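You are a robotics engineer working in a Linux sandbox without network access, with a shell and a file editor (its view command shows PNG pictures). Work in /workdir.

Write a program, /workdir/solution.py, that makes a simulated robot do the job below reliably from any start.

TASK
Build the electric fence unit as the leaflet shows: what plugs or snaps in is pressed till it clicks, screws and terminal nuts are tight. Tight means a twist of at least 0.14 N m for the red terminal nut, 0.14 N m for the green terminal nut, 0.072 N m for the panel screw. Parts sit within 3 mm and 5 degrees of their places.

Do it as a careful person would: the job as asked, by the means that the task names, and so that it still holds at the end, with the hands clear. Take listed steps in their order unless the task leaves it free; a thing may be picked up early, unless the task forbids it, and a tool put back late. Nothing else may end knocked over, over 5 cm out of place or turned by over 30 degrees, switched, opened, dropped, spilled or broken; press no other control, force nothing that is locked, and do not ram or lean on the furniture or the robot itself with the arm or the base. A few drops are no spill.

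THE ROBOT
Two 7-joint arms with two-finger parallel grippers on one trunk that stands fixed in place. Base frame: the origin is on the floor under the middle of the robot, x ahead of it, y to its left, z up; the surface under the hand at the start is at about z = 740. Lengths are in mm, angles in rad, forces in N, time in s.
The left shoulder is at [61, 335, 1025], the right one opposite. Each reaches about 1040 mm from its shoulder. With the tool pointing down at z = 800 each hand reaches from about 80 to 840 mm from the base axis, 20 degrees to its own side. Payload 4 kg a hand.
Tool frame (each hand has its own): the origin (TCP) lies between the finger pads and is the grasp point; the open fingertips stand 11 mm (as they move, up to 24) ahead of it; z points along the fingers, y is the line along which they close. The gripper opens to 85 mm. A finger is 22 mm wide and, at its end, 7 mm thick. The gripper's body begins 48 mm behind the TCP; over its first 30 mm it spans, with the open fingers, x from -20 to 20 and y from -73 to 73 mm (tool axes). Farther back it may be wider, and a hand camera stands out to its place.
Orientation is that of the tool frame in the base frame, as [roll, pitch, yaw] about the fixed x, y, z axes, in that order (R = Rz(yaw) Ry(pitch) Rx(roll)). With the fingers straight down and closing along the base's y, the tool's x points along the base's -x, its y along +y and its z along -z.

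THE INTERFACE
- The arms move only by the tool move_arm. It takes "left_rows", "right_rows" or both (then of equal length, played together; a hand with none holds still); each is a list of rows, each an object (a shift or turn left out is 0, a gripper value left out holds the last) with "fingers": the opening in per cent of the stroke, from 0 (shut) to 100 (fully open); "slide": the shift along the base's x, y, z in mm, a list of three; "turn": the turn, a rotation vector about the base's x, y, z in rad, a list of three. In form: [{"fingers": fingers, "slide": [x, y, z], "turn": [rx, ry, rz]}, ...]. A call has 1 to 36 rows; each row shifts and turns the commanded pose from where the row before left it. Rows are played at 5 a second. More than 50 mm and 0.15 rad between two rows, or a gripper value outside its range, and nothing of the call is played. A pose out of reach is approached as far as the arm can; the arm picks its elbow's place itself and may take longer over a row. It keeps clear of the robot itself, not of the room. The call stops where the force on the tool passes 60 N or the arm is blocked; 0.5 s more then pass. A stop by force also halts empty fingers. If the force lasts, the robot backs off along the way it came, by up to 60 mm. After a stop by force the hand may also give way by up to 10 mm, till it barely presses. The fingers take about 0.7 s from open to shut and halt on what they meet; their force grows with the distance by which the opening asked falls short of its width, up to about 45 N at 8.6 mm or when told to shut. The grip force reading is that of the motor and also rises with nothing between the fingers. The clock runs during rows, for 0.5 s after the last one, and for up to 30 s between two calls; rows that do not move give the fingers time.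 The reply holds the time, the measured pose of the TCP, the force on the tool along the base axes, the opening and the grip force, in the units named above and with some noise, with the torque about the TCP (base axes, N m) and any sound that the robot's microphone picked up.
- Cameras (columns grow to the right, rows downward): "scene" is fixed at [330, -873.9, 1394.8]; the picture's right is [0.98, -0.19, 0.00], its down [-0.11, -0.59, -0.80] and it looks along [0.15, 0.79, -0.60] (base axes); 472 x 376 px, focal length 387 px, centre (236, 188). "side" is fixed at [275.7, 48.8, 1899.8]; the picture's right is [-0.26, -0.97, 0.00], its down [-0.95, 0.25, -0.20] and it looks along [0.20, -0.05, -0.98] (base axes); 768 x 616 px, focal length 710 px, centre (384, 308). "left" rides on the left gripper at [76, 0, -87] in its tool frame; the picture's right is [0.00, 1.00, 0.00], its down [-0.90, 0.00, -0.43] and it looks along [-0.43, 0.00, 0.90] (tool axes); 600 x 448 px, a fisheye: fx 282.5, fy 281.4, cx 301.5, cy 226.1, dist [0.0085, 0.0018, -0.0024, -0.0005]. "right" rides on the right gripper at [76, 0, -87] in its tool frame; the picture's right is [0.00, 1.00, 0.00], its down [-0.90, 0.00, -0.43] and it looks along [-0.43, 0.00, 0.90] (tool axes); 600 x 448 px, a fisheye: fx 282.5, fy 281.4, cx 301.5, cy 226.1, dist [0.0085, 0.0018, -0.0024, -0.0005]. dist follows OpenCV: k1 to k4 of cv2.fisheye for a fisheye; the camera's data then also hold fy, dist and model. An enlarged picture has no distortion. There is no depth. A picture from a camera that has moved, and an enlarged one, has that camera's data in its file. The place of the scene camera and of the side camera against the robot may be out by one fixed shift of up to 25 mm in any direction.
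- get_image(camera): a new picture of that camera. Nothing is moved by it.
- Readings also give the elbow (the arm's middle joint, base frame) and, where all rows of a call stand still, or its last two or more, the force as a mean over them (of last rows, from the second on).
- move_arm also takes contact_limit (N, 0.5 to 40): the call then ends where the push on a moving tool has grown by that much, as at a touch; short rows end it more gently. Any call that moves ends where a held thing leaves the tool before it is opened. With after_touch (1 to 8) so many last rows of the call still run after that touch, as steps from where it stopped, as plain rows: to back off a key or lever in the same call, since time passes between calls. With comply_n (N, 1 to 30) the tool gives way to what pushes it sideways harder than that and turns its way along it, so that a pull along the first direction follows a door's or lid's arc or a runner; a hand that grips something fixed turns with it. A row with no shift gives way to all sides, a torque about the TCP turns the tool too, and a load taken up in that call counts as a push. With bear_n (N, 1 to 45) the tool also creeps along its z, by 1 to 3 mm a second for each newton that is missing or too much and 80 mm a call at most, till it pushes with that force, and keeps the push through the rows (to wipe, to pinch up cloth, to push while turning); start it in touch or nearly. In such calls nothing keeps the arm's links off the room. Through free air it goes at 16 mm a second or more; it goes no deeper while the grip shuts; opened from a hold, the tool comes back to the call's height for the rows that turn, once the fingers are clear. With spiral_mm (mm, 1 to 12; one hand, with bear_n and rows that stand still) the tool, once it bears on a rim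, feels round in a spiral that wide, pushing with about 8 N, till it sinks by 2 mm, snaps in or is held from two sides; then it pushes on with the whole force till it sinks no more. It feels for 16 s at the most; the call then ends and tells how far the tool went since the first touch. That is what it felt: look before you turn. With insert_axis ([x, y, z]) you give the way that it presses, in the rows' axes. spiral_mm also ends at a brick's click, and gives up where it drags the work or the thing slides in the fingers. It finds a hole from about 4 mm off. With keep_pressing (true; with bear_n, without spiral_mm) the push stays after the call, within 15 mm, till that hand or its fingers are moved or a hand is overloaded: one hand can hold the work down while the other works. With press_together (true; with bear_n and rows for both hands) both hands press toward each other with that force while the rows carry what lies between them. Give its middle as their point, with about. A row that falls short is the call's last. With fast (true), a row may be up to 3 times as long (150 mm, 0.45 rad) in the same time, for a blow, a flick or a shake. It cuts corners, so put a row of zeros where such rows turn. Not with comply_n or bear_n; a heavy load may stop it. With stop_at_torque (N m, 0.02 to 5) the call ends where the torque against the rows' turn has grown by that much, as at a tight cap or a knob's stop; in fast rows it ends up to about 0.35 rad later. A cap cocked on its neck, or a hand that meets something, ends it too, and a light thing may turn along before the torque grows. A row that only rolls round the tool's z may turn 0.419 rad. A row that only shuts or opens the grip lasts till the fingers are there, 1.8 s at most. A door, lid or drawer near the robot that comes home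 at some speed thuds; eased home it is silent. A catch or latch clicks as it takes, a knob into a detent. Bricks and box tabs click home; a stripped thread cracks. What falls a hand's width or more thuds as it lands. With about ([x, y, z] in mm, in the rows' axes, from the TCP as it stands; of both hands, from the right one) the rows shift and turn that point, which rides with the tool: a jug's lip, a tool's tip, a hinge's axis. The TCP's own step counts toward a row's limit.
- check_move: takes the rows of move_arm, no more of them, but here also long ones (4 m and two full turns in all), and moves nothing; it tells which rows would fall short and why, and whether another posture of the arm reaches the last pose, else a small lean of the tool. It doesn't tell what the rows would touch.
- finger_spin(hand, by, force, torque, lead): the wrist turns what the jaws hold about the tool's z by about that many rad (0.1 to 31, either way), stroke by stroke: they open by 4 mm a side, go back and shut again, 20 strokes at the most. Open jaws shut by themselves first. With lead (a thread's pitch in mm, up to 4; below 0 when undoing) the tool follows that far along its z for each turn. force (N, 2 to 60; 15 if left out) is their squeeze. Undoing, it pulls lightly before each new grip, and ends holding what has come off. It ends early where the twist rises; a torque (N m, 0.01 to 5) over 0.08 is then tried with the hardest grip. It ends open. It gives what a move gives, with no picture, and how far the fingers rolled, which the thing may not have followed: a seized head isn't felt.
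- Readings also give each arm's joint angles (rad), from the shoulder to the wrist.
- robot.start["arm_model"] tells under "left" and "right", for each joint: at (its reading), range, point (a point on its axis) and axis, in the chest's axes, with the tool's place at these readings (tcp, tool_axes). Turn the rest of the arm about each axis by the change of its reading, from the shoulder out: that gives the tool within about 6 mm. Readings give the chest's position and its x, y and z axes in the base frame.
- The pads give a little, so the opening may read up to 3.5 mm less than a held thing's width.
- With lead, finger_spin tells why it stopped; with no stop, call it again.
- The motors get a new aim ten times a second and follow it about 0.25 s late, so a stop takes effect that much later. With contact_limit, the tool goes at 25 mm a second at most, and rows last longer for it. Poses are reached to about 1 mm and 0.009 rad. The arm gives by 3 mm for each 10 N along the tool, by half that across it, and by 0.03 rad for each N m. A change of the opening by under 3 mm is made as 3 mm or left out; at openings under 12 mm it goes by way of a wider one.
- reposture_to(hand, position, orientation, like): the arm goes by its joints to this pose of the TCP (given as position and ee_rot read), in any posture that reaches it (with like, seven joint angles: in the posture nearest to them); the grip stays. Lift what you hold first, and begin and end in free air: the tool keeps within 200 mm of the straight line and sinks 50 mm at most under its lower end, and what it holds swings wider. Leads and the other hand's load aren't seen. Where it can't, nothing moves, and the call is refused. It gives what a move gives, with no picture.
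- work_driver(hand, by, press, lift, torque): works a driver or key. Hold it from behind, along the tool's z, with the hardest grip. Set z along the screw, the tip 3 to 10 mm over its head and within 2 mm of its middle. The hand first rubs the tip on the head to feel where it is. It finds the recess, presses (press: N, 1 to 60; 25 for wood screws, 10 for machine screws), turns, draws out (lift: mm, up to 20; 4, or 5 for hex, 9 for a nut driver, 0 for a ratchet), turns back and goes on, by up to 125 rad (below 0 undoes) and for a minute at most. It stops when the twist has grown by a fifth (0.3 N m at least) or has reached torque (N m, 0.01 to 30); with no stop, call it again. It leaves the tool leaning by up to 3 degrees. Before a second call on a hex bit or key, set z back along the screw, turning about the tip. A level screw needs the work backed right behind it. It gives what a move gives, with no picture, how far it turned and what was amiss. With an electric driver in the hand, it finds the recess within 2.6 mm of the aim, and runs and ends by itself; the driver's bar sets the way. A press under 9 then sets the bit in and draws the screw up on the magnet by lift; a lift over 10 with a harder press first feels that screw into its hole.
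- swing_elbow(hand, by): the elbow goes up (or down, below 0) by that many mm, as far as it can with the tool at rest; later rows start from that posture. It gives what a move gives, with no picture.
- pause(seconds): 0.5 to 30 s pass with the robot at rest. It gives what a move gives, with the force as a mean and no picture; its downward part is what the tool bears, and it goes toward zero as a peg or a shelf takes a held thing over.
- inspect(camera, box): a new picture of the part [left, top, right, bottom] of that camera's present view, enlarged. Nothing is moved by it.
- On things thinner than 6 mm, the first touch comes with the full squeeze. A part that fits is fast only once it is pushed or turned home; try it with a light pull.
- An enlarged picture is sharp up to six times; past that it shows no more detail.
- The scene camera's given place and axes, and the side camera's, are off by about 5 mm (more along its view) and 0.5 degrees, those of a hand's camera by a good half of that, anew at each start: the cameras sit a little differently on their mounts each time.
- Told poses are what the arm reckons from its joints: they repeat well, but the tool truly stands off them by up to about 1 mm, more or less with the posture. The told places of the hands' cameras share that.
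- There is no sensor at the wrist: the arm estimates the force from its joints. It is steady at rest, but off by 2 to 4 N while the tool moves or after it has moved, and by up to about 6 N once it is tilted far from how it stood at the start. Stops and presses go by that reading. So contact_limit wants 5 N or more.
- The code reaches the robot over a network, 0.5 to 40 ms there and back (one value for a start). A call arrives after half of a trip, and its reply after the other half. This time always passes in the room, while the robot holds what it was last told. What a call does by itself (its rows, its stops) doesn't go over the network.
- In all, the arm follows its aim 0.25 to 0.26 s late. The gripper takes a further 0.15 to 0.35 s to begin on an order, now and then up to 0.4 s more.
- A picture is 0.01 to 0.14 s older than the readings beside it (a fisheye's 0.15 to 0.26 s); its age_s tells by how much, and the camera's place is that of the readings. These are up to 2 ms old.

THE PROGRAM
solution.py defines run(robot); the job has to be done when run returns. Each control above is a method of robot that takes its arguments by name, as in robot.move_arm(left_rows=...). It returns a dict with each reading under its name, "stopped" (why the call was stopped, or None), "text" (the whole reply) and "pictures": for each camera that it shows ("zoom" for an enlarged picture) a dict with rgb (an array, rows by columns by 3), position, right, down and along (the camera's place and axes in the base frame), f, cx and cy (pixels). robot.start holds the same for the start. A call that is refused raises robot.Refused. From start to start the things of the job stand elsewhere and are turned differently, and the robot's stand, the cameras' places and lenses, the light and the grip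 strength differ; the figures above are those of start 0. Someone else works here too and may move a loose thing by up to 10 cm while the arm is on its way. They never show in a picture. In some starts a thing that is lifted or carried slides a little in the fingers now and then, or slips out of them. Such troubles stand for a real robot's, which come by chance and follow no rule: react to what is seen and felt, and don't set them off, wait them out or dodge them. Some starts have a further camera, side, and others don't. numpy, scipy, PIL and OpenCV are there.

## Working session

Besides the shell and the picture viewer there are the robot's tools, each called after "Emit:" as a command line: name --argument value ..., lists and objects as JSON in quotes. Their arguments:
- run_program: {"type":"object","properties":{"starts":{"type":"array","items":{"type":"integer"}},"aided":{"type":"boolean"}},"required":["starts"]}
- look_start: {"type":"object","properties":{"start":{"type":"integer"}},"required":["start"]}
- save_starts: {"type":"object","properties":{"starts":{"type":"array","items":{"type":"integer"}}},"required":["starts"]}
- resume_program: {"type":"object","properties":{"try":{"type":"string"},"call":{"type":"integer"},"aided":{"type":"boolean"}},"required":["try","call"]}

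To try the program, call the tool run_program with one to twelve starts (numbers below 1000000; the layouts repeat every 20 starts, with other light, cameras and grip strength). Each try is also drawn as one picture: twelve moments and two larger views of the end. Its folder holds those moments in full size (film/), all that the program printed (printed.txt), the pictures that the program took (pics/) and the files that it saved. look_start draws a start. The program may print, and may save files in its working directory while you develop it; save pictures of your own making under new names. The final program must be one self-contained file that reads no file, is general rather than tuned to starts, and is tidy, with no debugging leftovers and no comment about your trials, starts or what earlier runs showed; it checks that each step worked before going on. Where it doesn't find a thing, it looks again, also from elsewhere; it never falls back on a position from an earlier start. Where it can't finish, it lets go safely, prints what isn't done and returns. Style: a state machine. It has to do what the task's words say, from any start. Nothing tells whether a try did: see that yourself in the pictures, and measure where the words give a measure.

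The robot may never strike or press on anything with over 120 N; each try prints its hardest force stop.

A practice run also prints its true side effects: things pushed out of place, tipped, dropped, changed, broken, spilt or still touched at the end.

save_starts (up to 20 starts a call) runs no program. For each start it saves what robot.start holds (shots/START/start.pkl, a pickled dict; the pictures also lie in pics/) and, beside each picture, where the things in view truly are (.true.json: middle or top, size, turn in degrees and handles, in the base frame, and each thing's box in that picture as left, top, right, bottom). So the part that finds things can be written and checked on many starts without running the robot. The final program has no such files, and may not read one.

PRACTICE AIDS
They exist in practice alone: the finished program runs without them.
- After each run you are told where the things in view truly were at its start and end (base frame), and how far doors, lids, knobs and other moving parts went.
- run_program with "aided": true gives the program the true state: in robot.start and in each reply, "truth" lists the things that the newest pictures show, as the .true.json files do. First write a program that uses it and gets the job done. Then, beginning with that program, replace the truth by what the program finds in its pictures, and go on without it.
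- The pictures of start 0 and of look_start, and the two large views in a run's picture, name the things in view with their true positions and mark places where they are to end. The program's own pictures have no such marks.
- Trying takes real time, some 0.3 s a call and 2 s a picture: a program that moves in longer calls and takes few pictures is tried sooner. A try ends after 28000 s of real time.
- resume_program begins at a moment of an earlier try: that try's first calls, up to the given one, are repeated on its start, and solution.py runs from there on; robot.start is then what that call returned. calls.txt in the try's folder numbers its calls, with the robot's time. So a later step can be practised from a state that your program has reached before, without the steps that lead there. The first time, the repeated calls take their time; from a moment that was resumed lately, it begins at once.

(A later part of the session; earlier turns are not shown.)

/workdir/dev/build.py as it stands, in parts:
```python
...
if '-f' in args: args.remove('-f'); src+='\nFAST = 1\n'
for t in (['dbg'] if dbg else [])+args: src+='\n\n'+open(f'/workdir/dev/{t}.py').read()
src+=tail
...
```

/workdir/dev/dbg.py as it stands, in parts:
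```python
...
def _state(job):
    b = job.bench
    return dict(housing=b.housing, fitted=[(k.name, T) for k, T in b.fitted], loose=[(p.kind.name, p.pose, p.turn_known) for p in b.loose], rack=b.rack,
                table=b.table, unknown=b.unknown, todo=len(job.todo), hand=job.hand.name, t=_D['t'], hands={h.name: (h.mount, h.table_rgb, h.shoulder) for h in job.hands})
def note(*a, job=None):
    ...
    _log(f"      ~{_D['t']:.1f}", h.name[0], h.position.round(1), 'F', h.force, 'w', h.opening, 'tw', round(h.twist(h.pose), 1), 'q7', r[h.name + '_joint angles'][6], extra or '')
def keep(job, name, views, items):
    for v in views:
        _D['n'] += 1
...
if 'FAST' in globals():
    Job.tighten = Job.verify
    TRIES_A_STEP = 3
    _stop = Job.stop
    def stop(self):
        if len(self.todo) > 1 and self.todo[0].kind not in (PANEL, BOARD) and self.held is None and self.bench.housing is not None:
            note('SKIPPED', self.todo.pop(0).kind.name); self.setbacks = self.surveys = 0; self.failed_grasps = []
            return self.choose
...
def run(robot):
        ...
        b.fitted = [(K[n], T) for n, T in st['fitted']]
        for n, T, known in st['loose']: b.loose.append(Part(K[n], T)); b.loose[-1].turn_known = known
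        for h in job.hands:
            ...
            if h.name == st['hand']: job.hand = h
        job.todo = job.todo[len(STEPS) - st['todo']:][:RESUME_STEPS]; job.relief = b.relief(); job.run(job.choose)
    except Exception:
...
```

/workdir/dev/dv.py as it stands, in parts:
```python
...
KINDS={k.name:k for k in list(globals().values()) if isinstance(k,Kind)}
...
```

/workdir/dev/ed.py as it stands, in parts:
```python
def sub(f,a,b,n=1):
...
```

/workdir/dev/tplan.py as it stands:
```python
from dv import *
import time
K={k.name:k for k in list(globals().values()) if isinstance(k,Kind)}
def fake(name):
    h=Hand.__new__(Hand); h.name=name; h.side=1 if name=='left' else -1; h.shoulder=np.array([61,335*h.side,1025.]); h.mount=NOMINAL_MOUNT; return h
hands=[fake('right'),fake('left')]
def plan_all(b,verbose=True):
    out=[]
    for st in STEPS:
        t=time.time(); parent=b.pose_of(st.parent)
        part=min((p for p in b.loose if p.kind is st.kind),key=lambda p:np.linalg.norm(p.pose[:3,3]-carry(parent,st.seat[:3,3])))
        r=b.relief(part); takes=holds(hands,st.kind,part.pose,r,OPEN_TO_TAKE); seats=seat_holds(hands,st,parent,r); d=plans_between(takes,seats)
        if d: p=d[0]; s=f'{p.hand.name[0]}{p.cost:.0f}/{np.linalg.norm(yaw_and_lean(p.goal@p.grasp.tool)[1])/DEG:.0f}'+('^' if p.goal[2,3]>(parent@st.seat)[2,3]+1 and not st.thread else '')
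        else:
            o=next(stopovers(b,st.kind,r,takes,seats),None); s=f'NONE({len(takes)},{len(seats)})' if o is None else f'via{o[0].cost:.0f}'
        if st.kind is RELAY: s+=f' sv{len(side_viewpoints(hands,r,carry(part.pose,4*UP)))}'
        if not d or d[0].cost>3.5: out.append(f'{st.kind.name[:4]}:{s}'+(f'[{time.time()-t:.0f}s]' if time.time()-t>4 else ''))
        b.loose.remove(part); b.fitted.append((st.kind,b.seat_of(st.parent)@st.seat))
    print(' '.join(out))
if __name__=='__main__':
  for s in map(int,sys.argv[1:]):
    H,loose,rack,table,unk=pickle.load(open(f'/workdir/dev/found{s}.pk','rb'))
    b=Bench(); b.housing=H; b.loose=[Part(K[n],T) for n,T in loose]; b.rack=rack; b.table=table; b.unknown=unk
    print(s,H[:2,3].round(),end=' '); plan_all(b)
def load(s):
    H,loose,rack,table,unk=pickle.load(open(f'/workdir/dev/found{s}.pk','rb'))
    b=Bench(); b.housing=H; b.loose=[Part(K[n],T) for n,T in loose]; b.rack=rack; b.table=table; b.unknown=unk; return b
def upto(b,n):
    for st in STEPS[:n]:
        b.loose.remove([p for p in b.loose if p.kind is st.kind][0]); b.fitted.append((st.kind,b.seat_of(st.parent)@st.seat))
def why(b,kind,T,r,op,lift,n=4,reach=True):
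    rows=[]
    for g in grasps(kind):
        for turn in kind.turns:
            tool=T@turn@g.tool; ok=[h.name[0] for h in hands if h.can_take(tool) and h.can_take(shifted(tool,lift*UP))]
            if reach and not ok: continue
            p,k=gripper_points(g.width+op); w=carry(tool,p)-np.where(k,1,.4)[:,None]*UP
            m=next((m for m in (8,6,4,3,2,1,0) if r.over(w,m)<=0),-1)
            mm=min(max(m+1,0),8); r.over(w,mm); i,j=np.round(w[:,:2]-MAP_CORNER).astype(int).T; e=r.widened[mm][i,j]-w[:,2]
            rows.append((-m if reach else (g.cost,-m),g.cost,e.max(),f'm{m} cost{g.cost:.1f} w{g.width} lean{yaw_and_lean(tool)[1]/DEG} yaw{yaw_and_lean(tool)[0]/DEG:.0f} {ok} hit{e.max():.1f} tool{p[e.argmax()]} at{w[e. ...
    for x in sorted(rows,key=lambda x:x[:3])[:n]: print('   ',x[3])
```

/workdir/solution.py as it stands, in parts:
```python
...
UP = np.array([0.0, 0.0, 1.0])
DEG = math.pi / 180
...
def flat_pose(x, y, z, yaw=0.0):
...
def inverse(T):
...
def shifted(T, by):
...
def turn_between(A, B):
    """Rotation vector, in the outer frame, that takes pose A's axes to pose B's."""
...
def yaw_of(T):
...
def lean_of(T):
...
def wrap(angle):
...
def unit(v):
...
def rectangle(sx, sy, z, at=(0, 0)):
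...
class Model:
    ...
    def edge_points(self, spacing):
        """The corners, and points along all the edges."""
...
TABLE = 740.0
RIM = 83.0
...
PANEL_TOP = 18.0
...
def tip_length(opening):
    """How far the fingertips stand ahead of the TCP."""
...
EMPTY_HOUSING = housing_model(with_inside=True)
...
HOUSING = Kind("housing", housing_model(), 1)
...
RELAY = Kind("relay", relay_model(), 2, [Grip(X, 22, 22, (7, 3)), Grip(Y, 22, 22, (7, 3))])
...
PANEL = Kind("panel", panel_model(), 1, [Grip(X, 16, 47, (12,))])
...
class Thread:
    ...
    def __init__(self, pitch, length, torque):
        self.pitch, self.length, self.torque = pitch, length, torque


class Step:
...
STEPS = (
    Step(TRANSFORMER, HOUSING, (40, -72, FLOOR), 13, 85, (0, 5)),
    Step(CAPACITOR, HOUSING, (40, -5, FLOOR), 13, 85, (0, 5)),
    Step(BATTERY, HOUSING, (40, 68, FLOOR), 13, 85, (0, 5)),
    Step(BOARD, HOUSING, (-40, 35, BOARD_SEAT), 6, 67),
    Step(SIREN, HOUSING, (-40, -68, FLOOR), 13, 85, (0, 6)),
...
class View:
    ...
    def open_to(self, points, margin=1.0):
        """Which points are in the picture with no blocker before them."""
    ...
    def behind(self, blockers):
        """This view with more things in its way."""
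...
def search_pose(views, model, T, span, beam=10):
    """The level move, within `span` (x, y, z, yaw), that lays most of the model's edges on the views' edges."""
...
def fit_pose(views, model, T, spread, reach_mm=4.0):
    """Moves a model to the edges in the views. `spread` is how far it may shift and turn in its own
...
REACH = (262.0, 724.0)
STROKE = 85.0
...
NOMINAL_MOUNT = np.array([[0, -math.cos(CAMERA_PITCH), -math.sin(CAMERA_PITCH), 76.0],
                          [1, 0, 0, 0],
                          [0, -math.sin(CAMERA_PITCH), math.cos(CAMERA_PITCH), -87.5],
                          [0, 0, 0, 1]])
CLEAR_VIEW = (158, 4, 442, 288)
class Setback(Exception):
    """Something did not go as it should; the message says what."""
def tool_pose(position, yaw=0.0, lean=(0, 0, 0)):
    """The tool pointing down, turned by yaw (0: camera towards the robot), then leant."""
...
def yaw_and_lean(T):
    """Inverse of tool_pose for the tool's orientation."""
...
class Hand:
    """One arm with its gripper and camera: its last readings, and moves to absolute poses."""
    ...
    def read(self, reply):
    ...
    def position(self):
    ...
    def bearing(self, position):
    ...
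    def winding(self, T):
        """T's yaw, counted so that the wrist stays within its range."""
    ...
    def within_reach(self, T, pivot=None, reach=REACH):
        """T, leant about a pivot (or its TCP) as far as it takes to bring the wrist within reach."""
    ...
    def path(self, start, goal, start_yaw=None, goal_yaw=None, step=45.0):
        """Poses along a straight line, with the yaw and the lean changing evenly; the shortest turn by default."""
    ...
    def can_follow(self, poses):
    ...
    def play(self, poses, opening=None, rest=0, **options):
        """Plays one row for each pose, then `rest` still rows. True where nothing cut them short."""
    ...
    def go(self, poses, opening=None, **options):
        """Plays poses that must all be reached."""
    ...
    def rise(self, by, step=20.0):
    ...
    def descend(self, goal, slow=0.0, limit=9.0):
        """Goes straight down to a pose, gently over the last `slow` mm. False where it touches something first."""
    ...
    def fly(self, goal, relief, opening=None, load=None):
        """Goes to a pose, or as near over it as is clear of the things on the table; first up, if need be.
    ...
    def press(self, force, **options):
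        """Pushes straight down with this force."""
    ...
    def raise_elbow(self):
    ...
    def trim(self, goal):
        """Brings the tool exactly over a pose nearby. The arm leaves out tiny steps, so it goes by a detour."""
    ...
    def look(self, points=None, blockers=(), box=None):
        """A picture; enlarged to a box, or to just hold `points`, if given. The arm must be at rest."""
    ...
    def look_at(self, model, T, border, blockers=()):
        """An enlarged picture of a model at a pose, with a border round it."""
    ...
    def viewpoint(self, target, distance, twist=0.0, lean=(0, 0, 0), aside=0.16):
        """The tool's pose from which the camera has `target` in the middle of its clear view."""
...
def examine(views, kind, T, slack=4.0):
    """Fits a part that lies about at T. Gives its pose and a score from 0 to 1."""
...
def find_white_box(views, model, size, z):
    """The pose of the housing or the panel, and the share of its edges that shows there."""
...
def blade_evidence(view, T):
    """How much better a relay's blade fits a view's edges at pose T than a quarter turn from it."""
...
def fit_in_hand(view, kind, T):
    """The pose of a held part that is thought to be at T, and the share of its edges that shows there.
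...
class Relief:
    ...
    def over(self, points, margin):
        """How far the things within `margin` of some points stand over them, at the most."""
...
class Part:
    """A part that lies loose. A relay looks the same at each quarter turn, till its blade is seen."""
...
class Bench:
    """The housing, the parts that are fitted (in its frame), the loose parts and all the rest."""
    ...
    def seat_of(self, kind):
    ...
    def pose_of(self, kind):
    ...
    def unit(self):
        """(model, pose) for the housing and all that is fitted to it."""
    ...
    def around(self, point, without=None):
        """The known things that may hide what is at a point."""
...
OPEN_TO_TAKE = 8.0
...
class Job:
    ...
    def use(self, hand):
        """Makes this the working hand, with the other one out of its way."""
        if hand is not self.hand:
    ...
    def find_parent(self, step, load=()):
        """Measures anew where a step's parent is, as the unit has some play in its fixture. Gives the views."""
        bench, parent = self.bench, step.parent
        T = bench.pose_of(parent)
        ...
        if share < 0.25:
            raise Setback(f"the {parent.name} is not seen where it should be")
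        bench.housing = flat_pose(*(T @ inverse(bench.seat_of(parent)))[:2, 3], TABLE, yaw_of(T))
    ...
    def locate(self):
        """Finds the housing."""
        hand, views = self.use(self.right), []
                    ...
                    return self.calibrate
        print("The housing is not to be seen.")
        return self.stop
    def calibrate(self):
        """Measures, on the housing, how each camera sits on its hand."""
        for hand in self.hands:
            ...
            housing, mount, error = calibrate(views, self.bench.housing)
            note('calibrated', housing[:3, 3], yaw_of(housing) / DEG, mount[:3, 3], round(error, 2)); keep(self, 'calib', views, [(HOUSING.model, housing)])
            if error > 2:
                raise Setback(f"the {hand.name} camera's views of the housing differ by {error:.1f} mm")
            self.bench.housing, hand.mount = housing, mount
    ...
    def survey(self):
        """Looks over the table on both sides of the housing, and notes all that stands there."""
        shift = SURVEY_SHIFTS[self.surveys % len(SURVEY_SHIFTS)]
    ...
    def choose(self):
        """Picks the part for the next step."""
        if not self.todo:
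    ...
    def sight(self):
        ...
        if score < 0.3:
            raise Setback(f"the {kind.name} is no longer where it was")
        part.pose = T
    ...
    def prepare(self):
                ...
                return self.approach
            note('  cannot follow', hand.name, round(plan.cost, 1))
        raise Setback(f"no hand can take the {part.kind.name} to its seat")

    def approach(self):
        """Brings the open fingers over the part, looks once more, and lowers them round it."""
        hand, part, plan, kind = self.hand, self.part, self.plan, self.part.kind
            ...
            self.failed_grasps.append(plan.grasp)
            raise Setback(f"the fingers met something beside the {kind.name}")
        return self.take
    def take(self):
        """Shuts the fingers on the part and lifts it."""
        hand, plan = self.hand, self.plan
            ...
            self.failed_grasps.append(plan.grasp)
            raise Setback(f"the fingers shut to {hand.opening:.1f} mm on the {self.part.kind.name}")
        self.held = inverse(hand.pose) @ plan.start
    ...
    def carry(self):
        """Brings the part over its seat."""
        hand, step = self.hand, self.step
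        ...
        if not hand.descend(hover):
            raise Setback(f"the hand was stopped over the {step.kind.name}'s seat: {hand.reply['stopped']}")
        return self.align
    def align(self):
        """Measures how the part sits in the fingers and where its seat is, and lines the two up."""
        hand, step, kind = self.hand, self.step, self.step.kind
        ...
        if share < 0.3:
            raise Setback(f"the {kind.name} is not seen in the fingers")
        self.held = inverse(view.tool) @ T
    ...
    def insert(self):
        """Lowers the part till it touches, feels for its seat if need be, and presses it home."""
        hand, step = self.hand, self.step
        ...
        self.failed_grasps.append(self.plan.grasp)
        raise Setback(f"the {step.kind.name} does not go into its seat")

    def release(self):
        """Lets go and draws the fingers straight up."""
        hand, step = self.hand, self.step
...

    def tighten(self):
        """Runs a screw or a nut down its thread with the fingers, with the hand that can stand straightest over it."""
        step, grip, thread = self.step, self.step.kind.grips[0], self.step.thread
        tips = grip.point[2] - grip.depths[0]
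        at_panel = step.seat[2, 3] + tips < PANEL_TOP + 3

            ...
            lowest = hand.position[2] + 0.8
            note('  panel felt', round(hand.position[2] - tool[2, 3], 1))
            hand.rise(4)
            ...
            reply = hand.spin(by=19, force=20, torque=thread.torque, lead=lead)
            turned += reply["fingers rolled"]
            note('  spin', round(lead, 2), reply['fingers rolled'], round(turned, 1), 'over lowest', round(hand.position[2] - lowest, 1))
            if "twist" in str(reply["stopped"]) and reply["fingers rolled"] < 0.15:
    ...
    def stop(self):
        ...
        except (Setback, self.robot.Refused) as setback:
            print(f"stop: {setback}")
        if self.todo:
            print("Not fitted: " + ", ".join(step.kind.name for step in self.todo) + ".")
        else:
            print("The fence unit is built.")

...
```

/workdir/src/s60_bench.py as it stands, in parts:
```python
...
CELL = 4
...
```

```bash
cd /workdir && cat > src/s80_job.py <<'EOF'
# ----------------------------------------------------------------------------
# The job: a state machine. Each state is a method that returns the next one.
# ----------------------------------------------------------------------------

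LOOKOUTS = ((600, 0), (600, 170), (600, -170), (480, 80), (720, 80))
CALIBRATION_VIEWS = ((290, 0.0, 0.0), (290, 1.3, 0.0), (270, -1.3, -0.1), (250, -2.7, -0.3))
SURVEY_GRID = ((-140, 60), (30, 60), (190, 60), (190, 240), (30, 240), (-140, 240), (-140, 430), (30, 430), (190, 430))
SURVEY_SHIFTS = ((0, 0), (-50, 80), (20, -50), (-90, 20))
SEARCH_GRID = ((-55, -55), (55, -55), (55, 55), (-55, 55))
MOST_SETBACKS = 8
MOST_TAKES = 9
SNAP_FORCE = 28


class Progress:
    """How the present step has gone so far."""

    def __init__(self):
        self.setbacks = self.surveys = self.takes = self.alignments = 0
        self.failed_grasps = []
        self.in_seat = self.fast = False
        self.turned = 0.0


class Job:
    def __init__(self, robot):
        self.robot = robot
        self.right, self.left = self.hands = Hand(robot, "right"), Hand(robot, "left")
        self.hand = self.left
        self.bench = Bench()
        self.relief = self.bench.relief()
        self.todo = list(STEPS)
        self.progress = Progress()
        self.part = self.plan = None
        self.held = None        # the part's pose in the tool's frame
        self.offset = None      # the pose in which it is to be let go, in its seat's frame
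        self.home = None        # the tool's pose that brings it there
        self.state = self.locate

    def run(self):
        while self.state is not None:
            try:
                #D note('==', self.state.__name__, self.todo[0].kind.name if self.todo else '', job=self)
                self.state = self.state()
            except (Setback, self.robot.Refused) as setback:
                print(f"{self.state.__name__}: {setback}")
                #D note('SETBACK', setback)
                self.progress.setbacks += 1
                self.state = self.recover if self.progress.setbacks < MOST_SETBACKS else self.stop

    # What the states share

    def park(self):
        place = (300, 540 * self.hand.side, TABLE + 320)
        self.hand.fly(tool_pose(place, self.hand.bearing(place) + math.pi), self.relief, STROKE)

    def use(self, hand):
        """Makes this the working hand, with the other one out of its way."""
        if hand is not self.hand:
            self.park()
            self.hand = hand
        return hand

    def hands_in_turn(self):
        return sorted(self.hands, key=lambda hand: hand is not self.hand)

    def use_nearest(self, point):
        """Uses the hand that has a point better within its reach; the working one where they are about equal."""
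        return self.use(min(self.hands, key=lambda hand: np.linalg.norm(point - hand.shoulder) - 60 * (hand is self.hand)))

    def view_housing(self, distance, twist=0.0, lean=0.0):
        hand, housing = self.hand, self.bench.housing
        hand.fly(hand.viewpoint(carry(housing, RIM * UP), distance, twist, (0, lean, 0)), self.relief, STROKE)
        return hand.look(carry(housing, rectangle(200, 270, RIM)))

    def slant_views(self, slant, border):
        """Pictures of the part from one side after another."""
        part, taken = self.part, []
        target = part.middle - 0.35 * part.kind.size[2] * UP * (not part.fallen)
        for hand, T in slant_viewpoints(self.hands_in_turn(), self.bench.relief(part), target, slant):
            if all(np.linalg.norm(turn_between(T, other)) > 0.9 for other in taken):
                if self.use(hand).can_follow(hand.path(hand.pose, T, hand.yaw, hand.winding(T))):
                    hand.fly(T, self.relief, STROKE)
                    taken.append(T)
                    yield hand.look_at(part.kind.model, part.pose, border, self.bench.around(part))

    def find_parent(self, step, load=()):
        """Measures anew where a step's parent is, as the unit has some play in its fixture.
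        Gives its pose, and a close view of the seat."""
        bench, parent = self.bench, step.parent
        T = bench.pose_of(parent)
        blockers = [*load, *((model, at) for model, at in bench.unit() if model is not parent.model)]
        views = [self.hand.look(None, blockers), self.hand.look_at(step.kind.model, T @ step.seat, 25, blockers)]
        useful = views[:1] if parent is HOUSING else views
        T = search_pose(useful, parent.model, T, (5, 5, 0, 0.02))
        T, share = fit_pose(useful, parent.model, T, (2, 2, 0.5, 0.002, 0.002, 0.01))
        #D note('  parent', (T - bench.pose_of(parent))[:3, 3], round(yaw_of(T) / DEG, 2), round(share, 2)); keep(self, 'parent', views, [(parent.model, T)])
        if share < 0.25:
            raise Setback(f"the {parent.name} is not seen where it should be")
        bench.housing = flat_pose(*(T @ inverse(bench.seat_of(parent)))[:2, 3], TABLE, yaw_of(T))
        return T, views[1].behind([(parent.model, T)])

    def seat_pose(self, step, parent=None):
        if step.parent is None:
            return step.seat
        return (self.bench.pose_of(step.parent) if parent is None else parent) @ step.seat

    def load(self):
        """Points of the held part, in the tool's frame."""
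        return carry(self.held, self.part.kind.model.edge_points(6.0))

    def proud(self):
        """How far the tool still is over where it is to end."""
        return self.hand.position[2] - self.home[2, 3]

    def let_go(self, T):
        """Opens the fingers, and notes the part as lying at T."""
        self.hand.grip(max(self.hand.opening, self.plan.grasp.width) + OPEN_TO_LEAVE)
        self.held = None
        self.part.pose, self.part.sure = T, False
        self.bench.loose.append(self.part)
        self.relief = self.bench.relief()

    def touch_top(self):
        """Lowers the shut fingertips onto the part in its seat."""
        step = self.todo[0]
        top = carry(self.seat_pose(step), step.kind.model.high[2] * UP)
        for hand, self.home in pushing_poses(self.hands_in_turn(), self.bench.relief(self.part), top)[:1]:
            self.use(hand).fly(shifted(self.home, 25 * UP), self.relief, 0)
            hand.trim(self.home)
            hand.descend(shifted(self.home, -3 * UP), 20, 7)
            #D note('  top felt', round(self.proud(), 1))
            return
        raise Setback(f"there is no room for the fingertips on the {step.kind.name}")

    # Getting to know the table

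    def locate(self):
        """Finds the housing."""
        hand, views = self.use(self.right), []
        for place in LOOKOUTS:
            hand.fly(hand.viewpoint(np.array([*place, TABLE]), 450, 0, (0, -0.2, 0)), self.relief, STROKE)
            views.append(hand.look())
            if len(views) > 1:
                T, share = find_white_box(views, EMPTY_HOUSING, (170, 240), RIM)
                #D note('housing', None if T is None else (T[:3, 3], yaw_of(T) / DEG), share); keep(self, 'locate', views, [] if T is None else [(EMPTY_HOUSING, T)])
                if share > 0.45:
                    self.bench.housing = flat_pose(*T[:2, 3], TABLE, yaw_of(T))
                    self.relief = self.bench.relief()
                    return self.calibrate
        print("The housing is not to be seen.")
        return self.stop

    def calibrate(self):
        """Measures, on the housing, how each camera sits on its hand."""
        change = self.progress.setbacks % 4
        for hand in self.hands:
            self.use(hand)
            views = [self.view_housing(distance + 8 * change, (twist + 0.2 * change) * hand.side, lean)
                     for distance, twist, lean in CALIBRATION_VIEWS]
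            housing, mount, error = calibrate(views, self.bench.housing)
            #D note('calibrated', housing[:3, 3], yaw_of(housing) / DEG, mount[:3, 3], round(error, 2)); keep(self, 'calib', views, [(HOUSING.model, housing)])
            if error > 2:
                raise Setback(f"the {hand.name} camera's views of the housing differ by {error:.1f} mm")
            self.bench.housing, hand.mount = housing, mount
        return self.survey

    def survey(self):
        """Looks over the table on both sides of the housing, and notes all that stands there."""
        shift = SURVEY_SHIFTS[self.progress.surveys % len(SURVEY_SHIFTS)]
        self.progress.surveys += 1
        views, wide_views = [], []
        for hand in self.hands_in_turn():
            self.use(hand)
            for x, y in np.add(SURVEY_GRID, shift):
                target = self.bench.housing[:3, 3] + (x, y * hand.side, 0)
                hand.fly(hand.viewpoint(target, 370), self.relief, STROKE)
                views.append(hand.look(box=CLEAR_VIEW))
                wide_views.append(hand.look())
        #D keep(self, 'survey', views + wide_views, None)
        self.bench.take_stock(views, wide_views, [step.kind for step in self.todo])
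        self.relief = self.bench.relief()
        return self.choose

    def search(self):
        """Looks for a lost part round the place where it was last seen."""
        place = np.array([*self.part.middle[:2], TABLE])
        hand, views, count = self.use_nearest(place), [], len(self.bench.loose)
        for x, y in SEARCH_GRID:
            hand.fly(hand.viewpoint(place + (x, y, 0), 320), self.relief, STROKE)
            views.append(hand.look(box=CLEAR_VIEW))
        #D keep(self, 'search', views, None)
        self.bench.find_parts(views, [step.kind for step in self.todo if step.kind is self.part.kind], True)
        self.relief = self.bench.relief()
        return self.choose if len(self.bench.loose) > count and self.progress.setbacks % 2 else self.survey

    # Taking a part

    def choose(self):
        """Picks the part for the next step."""
        if not self.todo:
            return self.stop
        step = self.todo[0]
        parts = [part for part in self.bench.loose if part.kind is step.kind]
        if parts:
            self.part = min(parts, key=lambda part: np.linalg.norm(part.middle - self.seat_pose(step)[:3, 3]))
            return self.sight
        if self.progress.surveys < len(SURVEY_SHIFTS):
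            return self.survey
        print(f"No {step.kind.name} is to be seen.")
        return self.stop

    def sight(self):
        """Looks at the part from above, to be sure of its place; and from the sides, where it may have fallen over."""
        part, kind = self.part, self.part.kind
        hand = self.use_nearest(part.middle)
        hand.fly(hand.viewpoint(part.middle, 200 + 0.7 * kind.size.max()), self.relief, STROKE)
        views = [hand.look_at(kind.model, part.pose, 20, self.bench.around(part))]
        T, score = examine(views, kind, part.pose)
        if kind.headings and score > 0.2 and (score < 0.55 or not part.sure):
            views += itertools.islice(self.slant_views(0.75, 15), 2)
            T, score = settle(views, kind, T)
        #D note('  sight', (T - part.pose)[:3, 3], round(wrap(yaw_of(T) - yaw_of(part.pose)) / DEG, 1), 'lean', round(lean_of(T) / DEG), round(score, 2)); keep(self, 'sight', views, [(kind.model, T)])
        if score < 0.3:
            raise Setback(f"the {kind.name} is no longer where it was")
        part.pose, part.sure = T, True
        self.relief = self.bench.relief()
        return self.orient if kind is RELAY and not part.fallen else self.prepare

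    def orient(self):
        """Looks under the relay from the side. From above it is the same at each quarter turn, but its blade is not."""
        part, evidence = self.part, 0.0
        for view in itertools.islice(self.slant_views(0.38, 8), 3):
            found, _ = fit_pose([view], RELAY.model, part.pose, (1, 1, 1, 0, 0, 0.02), 2.0)
            evidence += blade_evidence(view, found)
            #D note('  blade', round(evidence, 1)); keep(self, 'blade', [view], [(RELAY.model, found)])
            if abs(evidence) > 6:
                break
        if evidence < 0 or evidence == 0 and self.progress.takes % 2:
            part.pose = part.pose @ flat_pose(0, 0, 0, math.pi / 2)
        return self.prepare

    def prepare(self):
        """Chooses the hand and the grasp. After many looks, low things that it cannot make out count no longer."""
        part, progress = self.part, self.progress
        if progress.takes >= MOST_TAKES:
            print(f"The {part.kind.name} does not go to its seat.")
            return self.stop

        def dislike(plan):
            return 0.5 * (plan.hand is not self.hand) + 2 * progress.failed_grasps.count(plan.grasp)

        for lowest in (0, 45) if progress.setbacks > 1 else (0,):
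            for plan in Planner(self.hands, self.bench, self.bench.relief(part, lowest), part).plans(self.todo[0], dislike):
                if self.use(plan.hand).can_follow(plan.route()):
                    self.plan, self.offset = plan, inverse(self.seat_pose(plan.step)) @ plan.goal
                    #D note('  plan', plan.hand.name, 'direct' if plan.step.parent else f'via {plan.goal[:2, 3]} tilt {lean_of(plan.goal) / DEG:.0f}', 'cost', round(plan.cost, 1), 'grasp', round(plan.grasp.cost, 1), plan.grasp.width, 'lean', yaw_and_lean(plan.start @ plan.grasp.tool)[1] / DEG, yaw_and_lean(plan.goal @ plan.grasp.tool)[1] / DEG)
                    return self.approach
                #D note('  cannot follow', plan.hand.name, round(plan.cost, 1))
        raise Setback(f"no hand can take the {part.kind.name} to its seat")

    def approach(self):
        """Brings the open fingers over the part, looks once more, and lowers them round it."""
        hand, part, plan, kind = self.hand, self.part, self.plan, self.part.kind
        if kind is PANEL:
            view = self.view_housing(290, hand.twist(plan.goal @ plan.grasp.tool))
            T, share = fit_pose([view.behind([(PANEL.model, part.pose)])], HOUSING.model, self.bench.housing, (2, 2, 0.5, 0.002, 0.002, 0.01), 2.0)
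            self.bench.housing = T if share > 0.4 else self.bench.housing
        tool = plan.start @ plan.grasp.tool
        top = carry(part.pose, kind.model.corners)[:, 2].max()
        hover = shifted(tool, (top + 30 + tip_length(plan.grasp.width) - tool[2, 3]) * UP)
        hand.fly(hover, self.relief, plan.grasp.width + OPEN_TO_TAKE)
        view = hand.look_at(kind.model, part.pose, 15, self.bench.around(part))
        shown = view.open_to(carry(part.pose, kind.model.corners)).mean()
        if shown > 0.5:
            T, score = examine([view], kind, plan.start, 3.0)
            #D note('  hover', (T - plan.start)[:3, 3], round(wrap(yaw_of(T) - yaw_of(plan.start)) / DEG, 1), round(score, 2)); keep(self, 'hover', [view], [(kind.model, T)])
            if score < 0.28:
                raise Setback(f"the {kind.name} is no longer where it was")
            plan.start = slid_to(plan.start, T, kind.model.middle)
            tool = plan.start @ plan.grasp.tool
        #D else: note('  hidden', round(shown, 2)); keep(self, 'hidden', [view], [(kind.model, plan.start)])
        hand.trim(tool)
        if not hand.descend(tool, 6):
            self.progress.failed_grasps.append(plan.grasp)
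            raise Setback(f"the fingers met something beside the {kind.name}")
        return self.take

    def take(self):
        """Shuts the fingers on the part and lifts it."""
        hand, plan, progress = self.hand, self.plan, self.progress
        if not -3.5 < hand.grip(0) - plan.grasp.width < 2.5:
            progress.failed_grasps.append(plan.grasp)
            raise Setback(f"the fingers shut to {hand.opening:.1f} mm on the {self.part.kind.name}")
        self.held = inverse(hand.pose) @ plan.start
        self.bench.loose.remove(self.part)
        self.relief = self.bench.relief()
        progress.takes += 1
        progress.alignments = 0
        hand.rise(20, 8)
        return self.carry

    # Fitting it

    def carry(self):
        """Brings the part over its seat."""
        hand, step = self.hand, self.plan.step
        hover = shifted(self.seat_pose(step) @ self.offset @ inverse(self.held), (step.hover - self.offset[2, 3]) * UP)
        hand.fly(hover, self.relief, load=self.load())
        if not hand.descend(hover):
            raise Setback(f"the hand was stopped over the {step.kind.name}'s seat: {hand.reply['stopped']}")
        return self.align

    def align(self):
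        """Measures how the part sits in the fingers and where its seat is, and lines the two up."""
        hand, step, kind = self.hand, self.plan.step, self.part.kind
        self.progress.alignments += 1
        hand.go([], rest=1)
        view = hand.look() if kind is PANEL else hand.look_at(kind.model, hand.pose @ self.held, 10)
        T, share = fit_in_hand(view, kind, view.tool @ self.held)
        #D keep(self, 'held', [view], [(kind.model, T)])
        if share < 0.3 or hand.opening < self.plan.grasp.width - 4:
            raise Setback(f"the {kind.name} is not seen in the fingers")
        self.held = inverse(view.tool) @ T
        parent = None if step.parent is None or kind is PANEL else self.find_parent(step, [(kind.model, T)])[0]
        self.home = self.seat_pose(step, parent) @ self.offset @ inverse(self.held)
        hand.trim(self.home)
        return self.insert

    def insert(self):
        """Lowers the part till it touches, feels for its seat if need be, and presses it home."""
        hand, step, progress = self.hand, self.plan.step, self.progress
        early = self.offset[2, 3]
        drops_in, brink = early > 1 and not step.thread, step.entry - early
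        hand.clicks = 0
        untouched = hand.descend(shifted(self.home, (0 if drops_in else -3) * UP), brink + 7, 7)
        #D note('  touch', round(self.proud(), 1), untouched)
        if hand.opening < self.plan.grasp.width - 4:
            raise Setback(f"the {step.kind.name} has left the fingers")
        if step.parent is None or (drops_in and untouched):
            return self.release
        force = SNAP_FORCE if step.snaps else 6 if step.thread else 10
        on_brink = self.proud() > max(brink - 3, 3)
        for spiral in (0, 2.5, 5.0)[int(on_brink):] if self.proud() < brink + 3 else ():
            if spiral:
                hand.press(max(force, 10), spiral_mm=spiral)
            hand.press(force)
            if step.snaps and not hand.clicks and self.proud() < 3.5:
                hand.press(force + 8)
            #D note('  pressed', spiral, round(self.proud(), 1), hand.clicks, hand.position - self.home[:3, 3])
            progress.fast = step.snaps and hand.clicks > 0
            if progress.fast or self.proud() < 2.5:
                if drops_in and self.proud() < -1:
                    hand.rise(-self.proud())
                return self.release
        hand.rise(max(step.hover - early - self.proud(), 5), 8)
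        if progress.alignments < 3:
            return self.align
        progress.failed_grasps.append(self.plan.grasp)
        raise Setback(f"the {step.kind.name} does not go into its seat")

    def release(self):
        """Lets go and draws the fingers straight up."""
        step = self.plan.step
        self.let_go(self.seat_pose(step))
        self.progress.in_seat = step.parent is not None
        self.hand.rise(step.hover + 5, 12)
        return self.secure if self.progress.in_seat else self.sight

    def secure(self):
        """Chooses what the part in its seat still needs."""
        step = self.todo[0]
        if self.progress.fast or not (step.snaps or step.thread):
            return self.verify
        return self.push if step.snaps else self.tighten

    def push(self):
        """Presses a part that has not clicked with the shut fingertips; takes it anew if it does not go home."""
        self.touch_top()
        hand, progress = self.hand, self.progress
        hand.clicks = 0
        if self.proud() < self.todo[0].entry + 2:
            hand.press(SNAP_FORCE + 6)
        proud = self.proud()
        #D note('  pushed', round(proud, 1), hand.clicks)
        progress.fast = progress.in_seat = hand.clicks > 0 or abs(proud) < 1.5
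        hand.rise(30, 10)
        if progress.fast:
            return self.verify
        self.part.pose = shifted(self.part.pose, proud * UP)
        return self.prepare

    def tighten(self):
        """Runs a screw or a nut down its thread with the fingers, with the hand that can stand straightest over it."""
        step, progress = self.todo[0], self.progress
        kind, grip, thread = step.kind, step.kind.grips[0], step.thread

        def tool_over(hand, parent=None):
            point = carry(self.seat_pose(step, parent), grip.point)
            T = tool_pose(point + (tip_length(grip.width) - grip.depths[0]) * UP, hand.bearing(point) + math.pi)
            return hand.within_reach(T, point, (REACH[0], REACH[1] - 3))

        hand = self.use(min(self.hands_in_turn(), key=lambda hand: round(np.linalg.norm(yaw_and_lean(tool_over(hand))[1]) / 0.02)))
        hand.fly(shifted(tool_over(hand), 45 * UP), self.relief, grip.width + OPEN_TO_TAKE)
        self.home = tool_over(hand, self.find_parent(step)[0])
        hand.trim(self.home)
        if step.seat[2, 3] + grip.point[2] - grip.depths[0] < PANEL_TOP + 3:
            if hand.descend(shifted(self.home, -3 * UP), 10, 6) or self.proud() > 4.5:
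                raise Setback(f"the fingers do not reach the panel beside the {kind.name}")
            #D note('  panel felt', round(self.proud(), 1))
            self.home = shifted(hand.pose, 0.8 * UP)
            hand.rise(1 + 3 * max(1 - progress.turned / thread.angle, 0))
        elif not hand.descend(shifted(self.home, thread.length * UP), 6):
            raise Setback(f"the fingers met something beside the {kind.name}")
        if not -3.5 < hand.grip(0) - grip.width < 2.5:
            progress.in_seat = hand.opening > 2
            raise Setback(f"the fingers shut to {hand.opening:.1f} mm on the {kind.name}")
        if not progress.turned:
            hand.press(6)
        tight = False
        for _ in range(9):
            torque = thread.torque * (1 if progress.turned < 1.15 * thread.angle else 0.8)
            reply = hand.spin(by=19, force=20, torque=torque, lead=float(np.clip(self.proud() / 3, 0.02, thread.pitch)))
            progress.turned += reply["fingers rolled"]
            #D note('  spin', round(torque, 3), reply['fingers rolled'], round(progress.turned, 1), 'over lowest', round(self.proud(), 1), reply['stopped'])
            tight = "twist" in str(reply["stopped"]) and reply["fingers rolled"] < 0.15
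            if tight:
                break
        hand.grip(grip.width + OPEN_TO_TAKE)
        hand.rise(45)
        hand.raise_elbow()
        if tight and progress.turned < 0.7 * thread.angle:
            self.touch_top()
            tight = self.proud() < 2
        if not tight:
            raise Setback(f"the {kind.name} is not yet tight")
        progress.fast = True
        return self.verify

    def verify(self):
        """Looks whether the part sits in its seat; from other sides too, where that is not plain."""
        hand, step, part, progress = self.hand, self.todo[0], self.part, self.progress
        model, spin = part.kind.model, 0.05 if part.kind.symmetry else 0
        for twist in (np.clip(hand.twist(hand.pose), -2.6, 2.6), 0.7, -0.7):
            if part.kind is PANEL:
                parent, view = None, self.view_housing(300, twist)
            else:
                hand.fly(hand.viewpoint(part.middle, 170 + part.kind.size.max(), twist, aside=0.42), self.relief, STROKE)
                parent, view = self.find_parent(step)
            seat = self.seat_pose(step, parent)
            T = search_pose([view], model, seat, (5, 5, 0, spin))
            T, share = fit_pose([view], model, T, (2, 2, 3 if part.kind.size.max() > 40 else 0.01, 0.01, 0.01, spin))
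            #D note('  verify', part.kind.name, (T - seat)[:3, 3], turn_between(seat, T) / DEG, round(share, 2)); keep(self, 'verify', [view], [(model, T)])
            if share > 0.35 and (progress.fast or np.linalg.norm((T - seat)[:3, 3]) < 4):
                self.bench.loose.remove(part)
                self.bench.fitted.append((part.kind, self.bench.seat_of(step.parent) @ step.seat))
                self.todo.pop(0)
                self.progress = Progress()
                return self.choose
        progress.in_seat = progress.fast = False
        if share < 0.45:
            raise Setback(f"the {part.kind.name} is not seen in its seat")
        part.pose = T
        return self.prepare

    # When things go wrong

    def recover(self):
        """Gets the hand free and clear, and goes back to what is known."""
        hand, part = self.hand, self.part
        if any(hand.mount is NOMINAL_MOUNT for hand in self.hands):
            return self.locate
        hand.play([], rest=4)
        if self.held is not None and hand.opening > 2:
            return self.put_back
        if self.held is not None:
            self.let_go(hand.pose @ self.held)
        elif self.plan is not None and hand.opening < self.plan.grasp.width + 3:
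            hand.grip(self.plan.grasp.width + OPEN_TO_LEAVE)
        if hand.position[2] < TABLE + 200:
            hand.rise(50, 12)
        if self.progress.in_seat:
            return self.secure
        if part not in self.bench.loose:
            return self.survey
        self.bench.lose(part)
        return self.search

    def put_back(self):
        """Sets the held part down where it came from."""
        hand, plan = self.hand, self.plan
        goal = plan.start @ plan.grasp.tool
        hand.fly(shifted(goal, 25 * UP), self.relief, load=self.load())
        hand.trim(goal)
        hand.descend(shifted(goal, -2 * UP), 15, 7)
        self.let_go(plan.start)
        hand.rise(30, 12)
        return self.sight

    def stop(self):
        """Sets down what is still held, takes the hands clear, and says what is not done."""
        hand = self.hand
        try:
            if self.held is not None:
                hand.descend(shifted(hand.pose, (TABLE + 15 - hand.position[2]) * UP))
                self.let_go(hand.pose @ self.held)
            self.park()
        except (Setback, self.robot.Refused) as setback:
            print(f"stop: {setback}")
        if self.todo:
            print("Not fitted: " + ", ".join(step.kind.name for step in self.todo) + ".")
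        else:
            print("The fence unit is built.")


def run(robot):
    Job(robot).run()
EOF
python3 - <<'EOF'
import sys; sys.path.insert(0,'/workdir/dev')
from ed import sub
sub('s25','''        self.pitch, self.length, self.torque = pitch, length, torque
''','''        self.pitch, self.length, self.torque = pitch, length, torque
        self.angle = 2 * math.pi * length / pitch
''')
s=open('/workdir/dev/dbg.py').read()
s=s.replace("(p.kind.name, p.pose, p.turn_known)","(p.kind.name, p.pose, p.sure)")
s=s.replace("""    Job.tighten = Job.verify
    TRIES_A_STEP = 3
""","""    def tighten(self):
        self.progress.fast = True; return self.verify
    Job.tighten = tighten
    MOST_SETBACKS = 5
""").replace("self.setbacks = self.surveys = 0; self.failed_grasps = []","self.progress = Progress()")
s=s.replace("b.loose.append(Part(K[n], T)); b.loose[-1].turn_known = known","b.loose.append(Part(K[n], T, known))").replace("job.run(job.choose)","job.state = job.choose; job.run()")
s=s.replace("""def keep(job, name, views, items):
    for v in views:""","""def keep(job, name, views, items):
    for v in views if job.todo else ():""")
open('/workdir/dev/dbg.py','w').write(s)
EOF
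cat dev/ed.py; python3 dev/build.py -d && python3 -m pyflakes solution.py 2>&1 | head
```

```text
def sub(f,a,b,n=1):
    f='/workdir/src/'+[x for x in __import__('os').listdir('/workdir/src') if x.startswith(f)][0] if f[0]=='s' and len(f)==3 else f
    s=open(f).read(); assert s.count(a)>=1,(f,a); assert n==0 or s.count(a)==1,(f,a,'many'); open(f,'w').write(s.replace(a,b))
2112 lines
python3.13: No module named pyflakes
```

```bash
cd /workdir && python3 - <<'EOF'
import sys; sys.path.insert(0,'/workdir/dev')
from ed import sub
sub('s80','''        for hand, self.home in pushing_poses(self.hands_in_turn(), self.bench.relief(self.part), top)[:1]:
            self.use(hand).fly(shifted(self.home, 25 * UP), self.relief, 0)
            hand.trim(self.home)
            hand.descend(shifted(self.home, -3 * UP), 20, 7)
            #D note('  top felt', round(self.proud(), 1))
            return
        raise Setback(f"there is no room for the fingertips on the {step.kind.name}")
''','''        options = pushing_poses(self.hands_in_turn(), self.bench.relief(self.part), top)
        if not options:
            raise Setback(f"there is no room for the fingertips on the {step.kind.name}")
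        hand, self.home = options[0]
        self.use(hand).fly(shifted(self.home, 25 * UP), self.relief, 0)
        hand.trim(self.home)
        hand.descend(shifted(self.home, -3 * UP), 20, 7)
        #D note('  top felt', round(self.proud(), 1))
''')
sub('s80','''        if not progress.turned:
            hand.press(6)
''','''        hand.press(6)
''')
sub('s80','''            tight = self.proud() < 2
''','''            tight = self.proud() < 2
            self.hand.rise(25)
''')
open('/workdir/dev/tplan.py','w').write('''from dv import *
import time
K=KINDS
def fake(name):
    h=Hand.__new__(Hand); h.name=name; h.side=1 if name=='left' else -1; h.shoulder=np.array([61,335*h.side,1025.]); h.mount=NOMINAL_MOUNT; return h
hands=[fake('right'),fake('left')]
def load(s):
    H,loose,rack,table,unk=pickle.load(open(f'/workdir/dev/found{s}.pk','rb'))
    b=Bench(); b.housing=H; b.loose=[Part(K[n],T,True) for n,T in loose]; b.rack=rack; b.table=table; b.unknown=unk; return b
def lean(T): return round(np.linalg.norm(yaw_and_lean(T)[1])/DEG)
def chain(b,part,st):
    out=[]
    for _ in range(4):
        pl=Planner(hands,b,b.relief(part),part); p=next(pl.plans(st,lambda p:0),None)
        if p is None: return out+[f'NONE({len(pl.takes)},{len(pl.seat_holds(st))})'],99
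        out.append(f'{p.hand.name[0]}{p.cost:.0f}:{lean(p.start@p.grasp.tool)}/{lean(p.goal@p.grasp.tool)}'+('' if p.step.parent else f'>{lean_of(p.goal)/DEG:.0f}'))
        if p.step.parent: return out,p.cost+10*(len(out)>1)
        part.pose=p.goal
    return out+['LOOP'],99
def plan_all(b,fall=None,rng=None):
    out=[]
    for st in STEPS:
        t=time.time(); parent=b.pose_of(st.parent)
        part=min((p for p in b.loose if p.kind is st.kind),key=lambda p:np.linalg.norm(p.pose[:3,3]-carry(parent,st.seat[:3,3])))
        if fall is None:
            c,cost=chain(b,part,st)
            if cost>4.5: out.append(f'{st.kind.name[:5]}:'+','.join(c))
        elif st.kind.name in fall:
            spots=[s for s,r in b.free_spots(b.relief(part),st.kind.size.max()/2+15) if np.linalg.norm(s-part.middle[:2])<100]
            for rest in st.kind.rests[1:]:
                t=time.time(); T=flat_pose(0,0,0,rng.uniform(0,6.28))@rest; part.pose=shifted(T,(*spots[rng.integers(len(spots))],0)-carry(T,st.kind.model.middle)*(1,1,0))
                c,cost=chain(b,part,st); print(f'   {st.kind.name} tilt {lean_of(rest)/DEG:.0f}',*c,f'[{time.time()-t:.0f}s]',flush=True)
        if st.snaps:
            top=carry(parent@st.seat,st.kind.model.high[2]*UP)
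            if not pushing_poses(hands,b.relief(part),top): out.append('nopush:'+st.kind.name)
        b.loose.remove(part); b.fitted.append((st.kind,b.seat_of(st.parent)@st.seat))
    print(' '.join(out),flush=True)
if __name__=='__main__':
  fall=sys.argv[1].split(',') if not sys.argv[1].isdigit() else None
  for s in map(int,sys.argv[1+bool(fall):]):
    b=load(s); print(s,b.housing[:2,3].round(),end=' '); plan_all(b,fall and [n for n in K if any(f in n for f in fall)],np.random.default_rng(s))
''')
EOF
ls dev/found*.pk; cd dev; (time python3 tplan.py 20 21 22 23 24) > /tmp/a.txt 2>&1 & (cd /workdir/dev; time python3 tplan.py 25 26 27 28 29 30) > /tmp/b.txt 2>&1; wait; cat /tmp/a.txt /tmp/b.txt
```

```text
dev/found20.pk
dev/found21.pk
dev/found22.pk
dev/found23.pk
dev/found24.pk
dev/found25.pk
dev/found26.pk
dev/found27.pk
dev/found28.pk
dev/found29.pk
dev/found30.pk
20 [590. -50.] trans:r5:6/6 capac:r11:12/12 black:r4:12/12>0,r2:0/0 nopush:knob
21 [640. 100.] capac:r8:20/20 siren:r5:6/6 nopush:knob displ:l11:40/40>0,l1:0/0
22 [640.  50.] trans:r6:12/12 capac:r5:12/12 siren:r6:12/12 relay:r5:20/20>0,r1:0/0 screw:NONE(0,29) nopush:knob displ:r0:0/0>0,l1:0/0
23 [540. -50.] capac:r5:12/12 nopush:knob
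24 [590. 100.] siren:r6:12/12 knob:r6:20/20>0,r0:0/0 nopush:knob

real	1m13.131s
user	1m11.602s
sys	0m0.618s
25 [540.  -0.] nopush:knob
26 [690.  50.] trans:r5:12/12 capac:r12:30/30 siren:r5:6/6 screw:r6:20/20 red r:l5:6/6 black:NONE(0,35) black:r8:20/20>0,r3:6/6 black:r4:12/12>0,r1:0/0 nopush:knob displ:r2:6/6>0,l2:6/6
27 [541. 150.] siren:r5:6/6 red r:l5:6/6 black:r5:12/12 nopush:knob
28 [691. 100.] trans:r7:12/12 capac:r7:30/30>0,l3:6/6 siren:r6:6/6 relay:l7:30/30>0,l0:0/0 screw:r10:30/30 red r:r6:20/20>0,l1:0/0 black:r5:12/12 nopush:knob
29 [639. 100.] capac:r7:20/20 siren:r6:12/12 black:NONE(0,49) black:r2:6/6>0,r1:0/0 nopush:knob lamp:r6:20/20>0,r0:0/0 displ:r1:6/6>0,l1:0/0
30 [690. -50.] capac:r2:0/0>0,r4:12/12 batte:l7:20/20 siren:r5:6/6 panel:l7:30/30>0,l5:20/20 black:r4:20/20>0,r1:0/0 nopush:knob

real	1m17.384s
user	1m16.127s
sys	0m0.645s
```

```bash
cd /workdir/dev && python3 - <<'EOF'
import sys; sys.path.insert(0,'/workdir/dev')
from ed import sub
sub('s70','''        cost = clearance_cost(relief, T, 0)
''','''        cost = clearance_cost(relief, shifted(T, 2 * UP), 0)
''')
EOF
cat >> tplan.py <<'EOF'
def upto(b,n):
    for st in STEPS[:n]:
        seat=carry(b.pose_of(st.parent),st.seat[:3,3])
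        b.loose.remove(min((p for p in b.loose if p.kind is st.kind),key=lambda p:np.linalg.norm(p.pose[:3,3]-seat))); b.fitted.append((st.kind,b.seat_of(st.parent)@st.seat))
def picture(b,part=None,out='/workdir/pics/m.png',c=None,half=150):
    import PIL.Image
    r=b.relief(); h=np.clip((r.widened[0]/10-TABLE)*4,0,255).astype(np.uint8); im=np.dstack([h,h,h]); u=(b.unknown>TABLE).repeat(CELL,0).repeat(CELL,1); im[u,2]=0; im[u,0]=np.maximum(im[u,0],100)
    if part is not None:
        i,j=(part.middle[:2]-MAP_CORNER).astype(int); cv2.circle(im,(j,i),18,(0,255,0)); im=im[i-half:i+half,j-half:j+half]
    return im[::-1,::-1]
EOF
python3 - <<'EOF'
from tplan import *
import PIL.Image
ims=[]
for s,n in ((22,9),(22,10),(26,12),(29,12),(29,13)):
    b=load(s); upto(b,n); st=STEPS[n]
    part=min((p for p in b.loose if p.kind is st.kind),key=lambda p:np.linalg.norm(p.pose[:3,3]-carry(b.pose_of(st.parent),st.seat[:3,3])))
    pl=Planner(hands,b,b.relief(part),part); pl2=Planner(hands,b,b.relief(part,45),part); print(s,n,part.middle,len(pl.takes),len(pl2.takes))
    ims.append(cv2.resize(picture(b,part),None,fx=1.3,fy=1.3))
PIL.Image.fromarray(np.hstack(ims)).save('/workdir/pics/m.png')
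EOF
```

```text
22 9 [530.25 133.93 748.13] 0 0
22 10 [423.97 -48.13 748.05] 62 62
26 12 [859.24  -3.47 751.34] 0 0
29 12 [516.62 178.75 751.39] 0 0
29 13 [508.74 -35.74 751.74] 356 356
```

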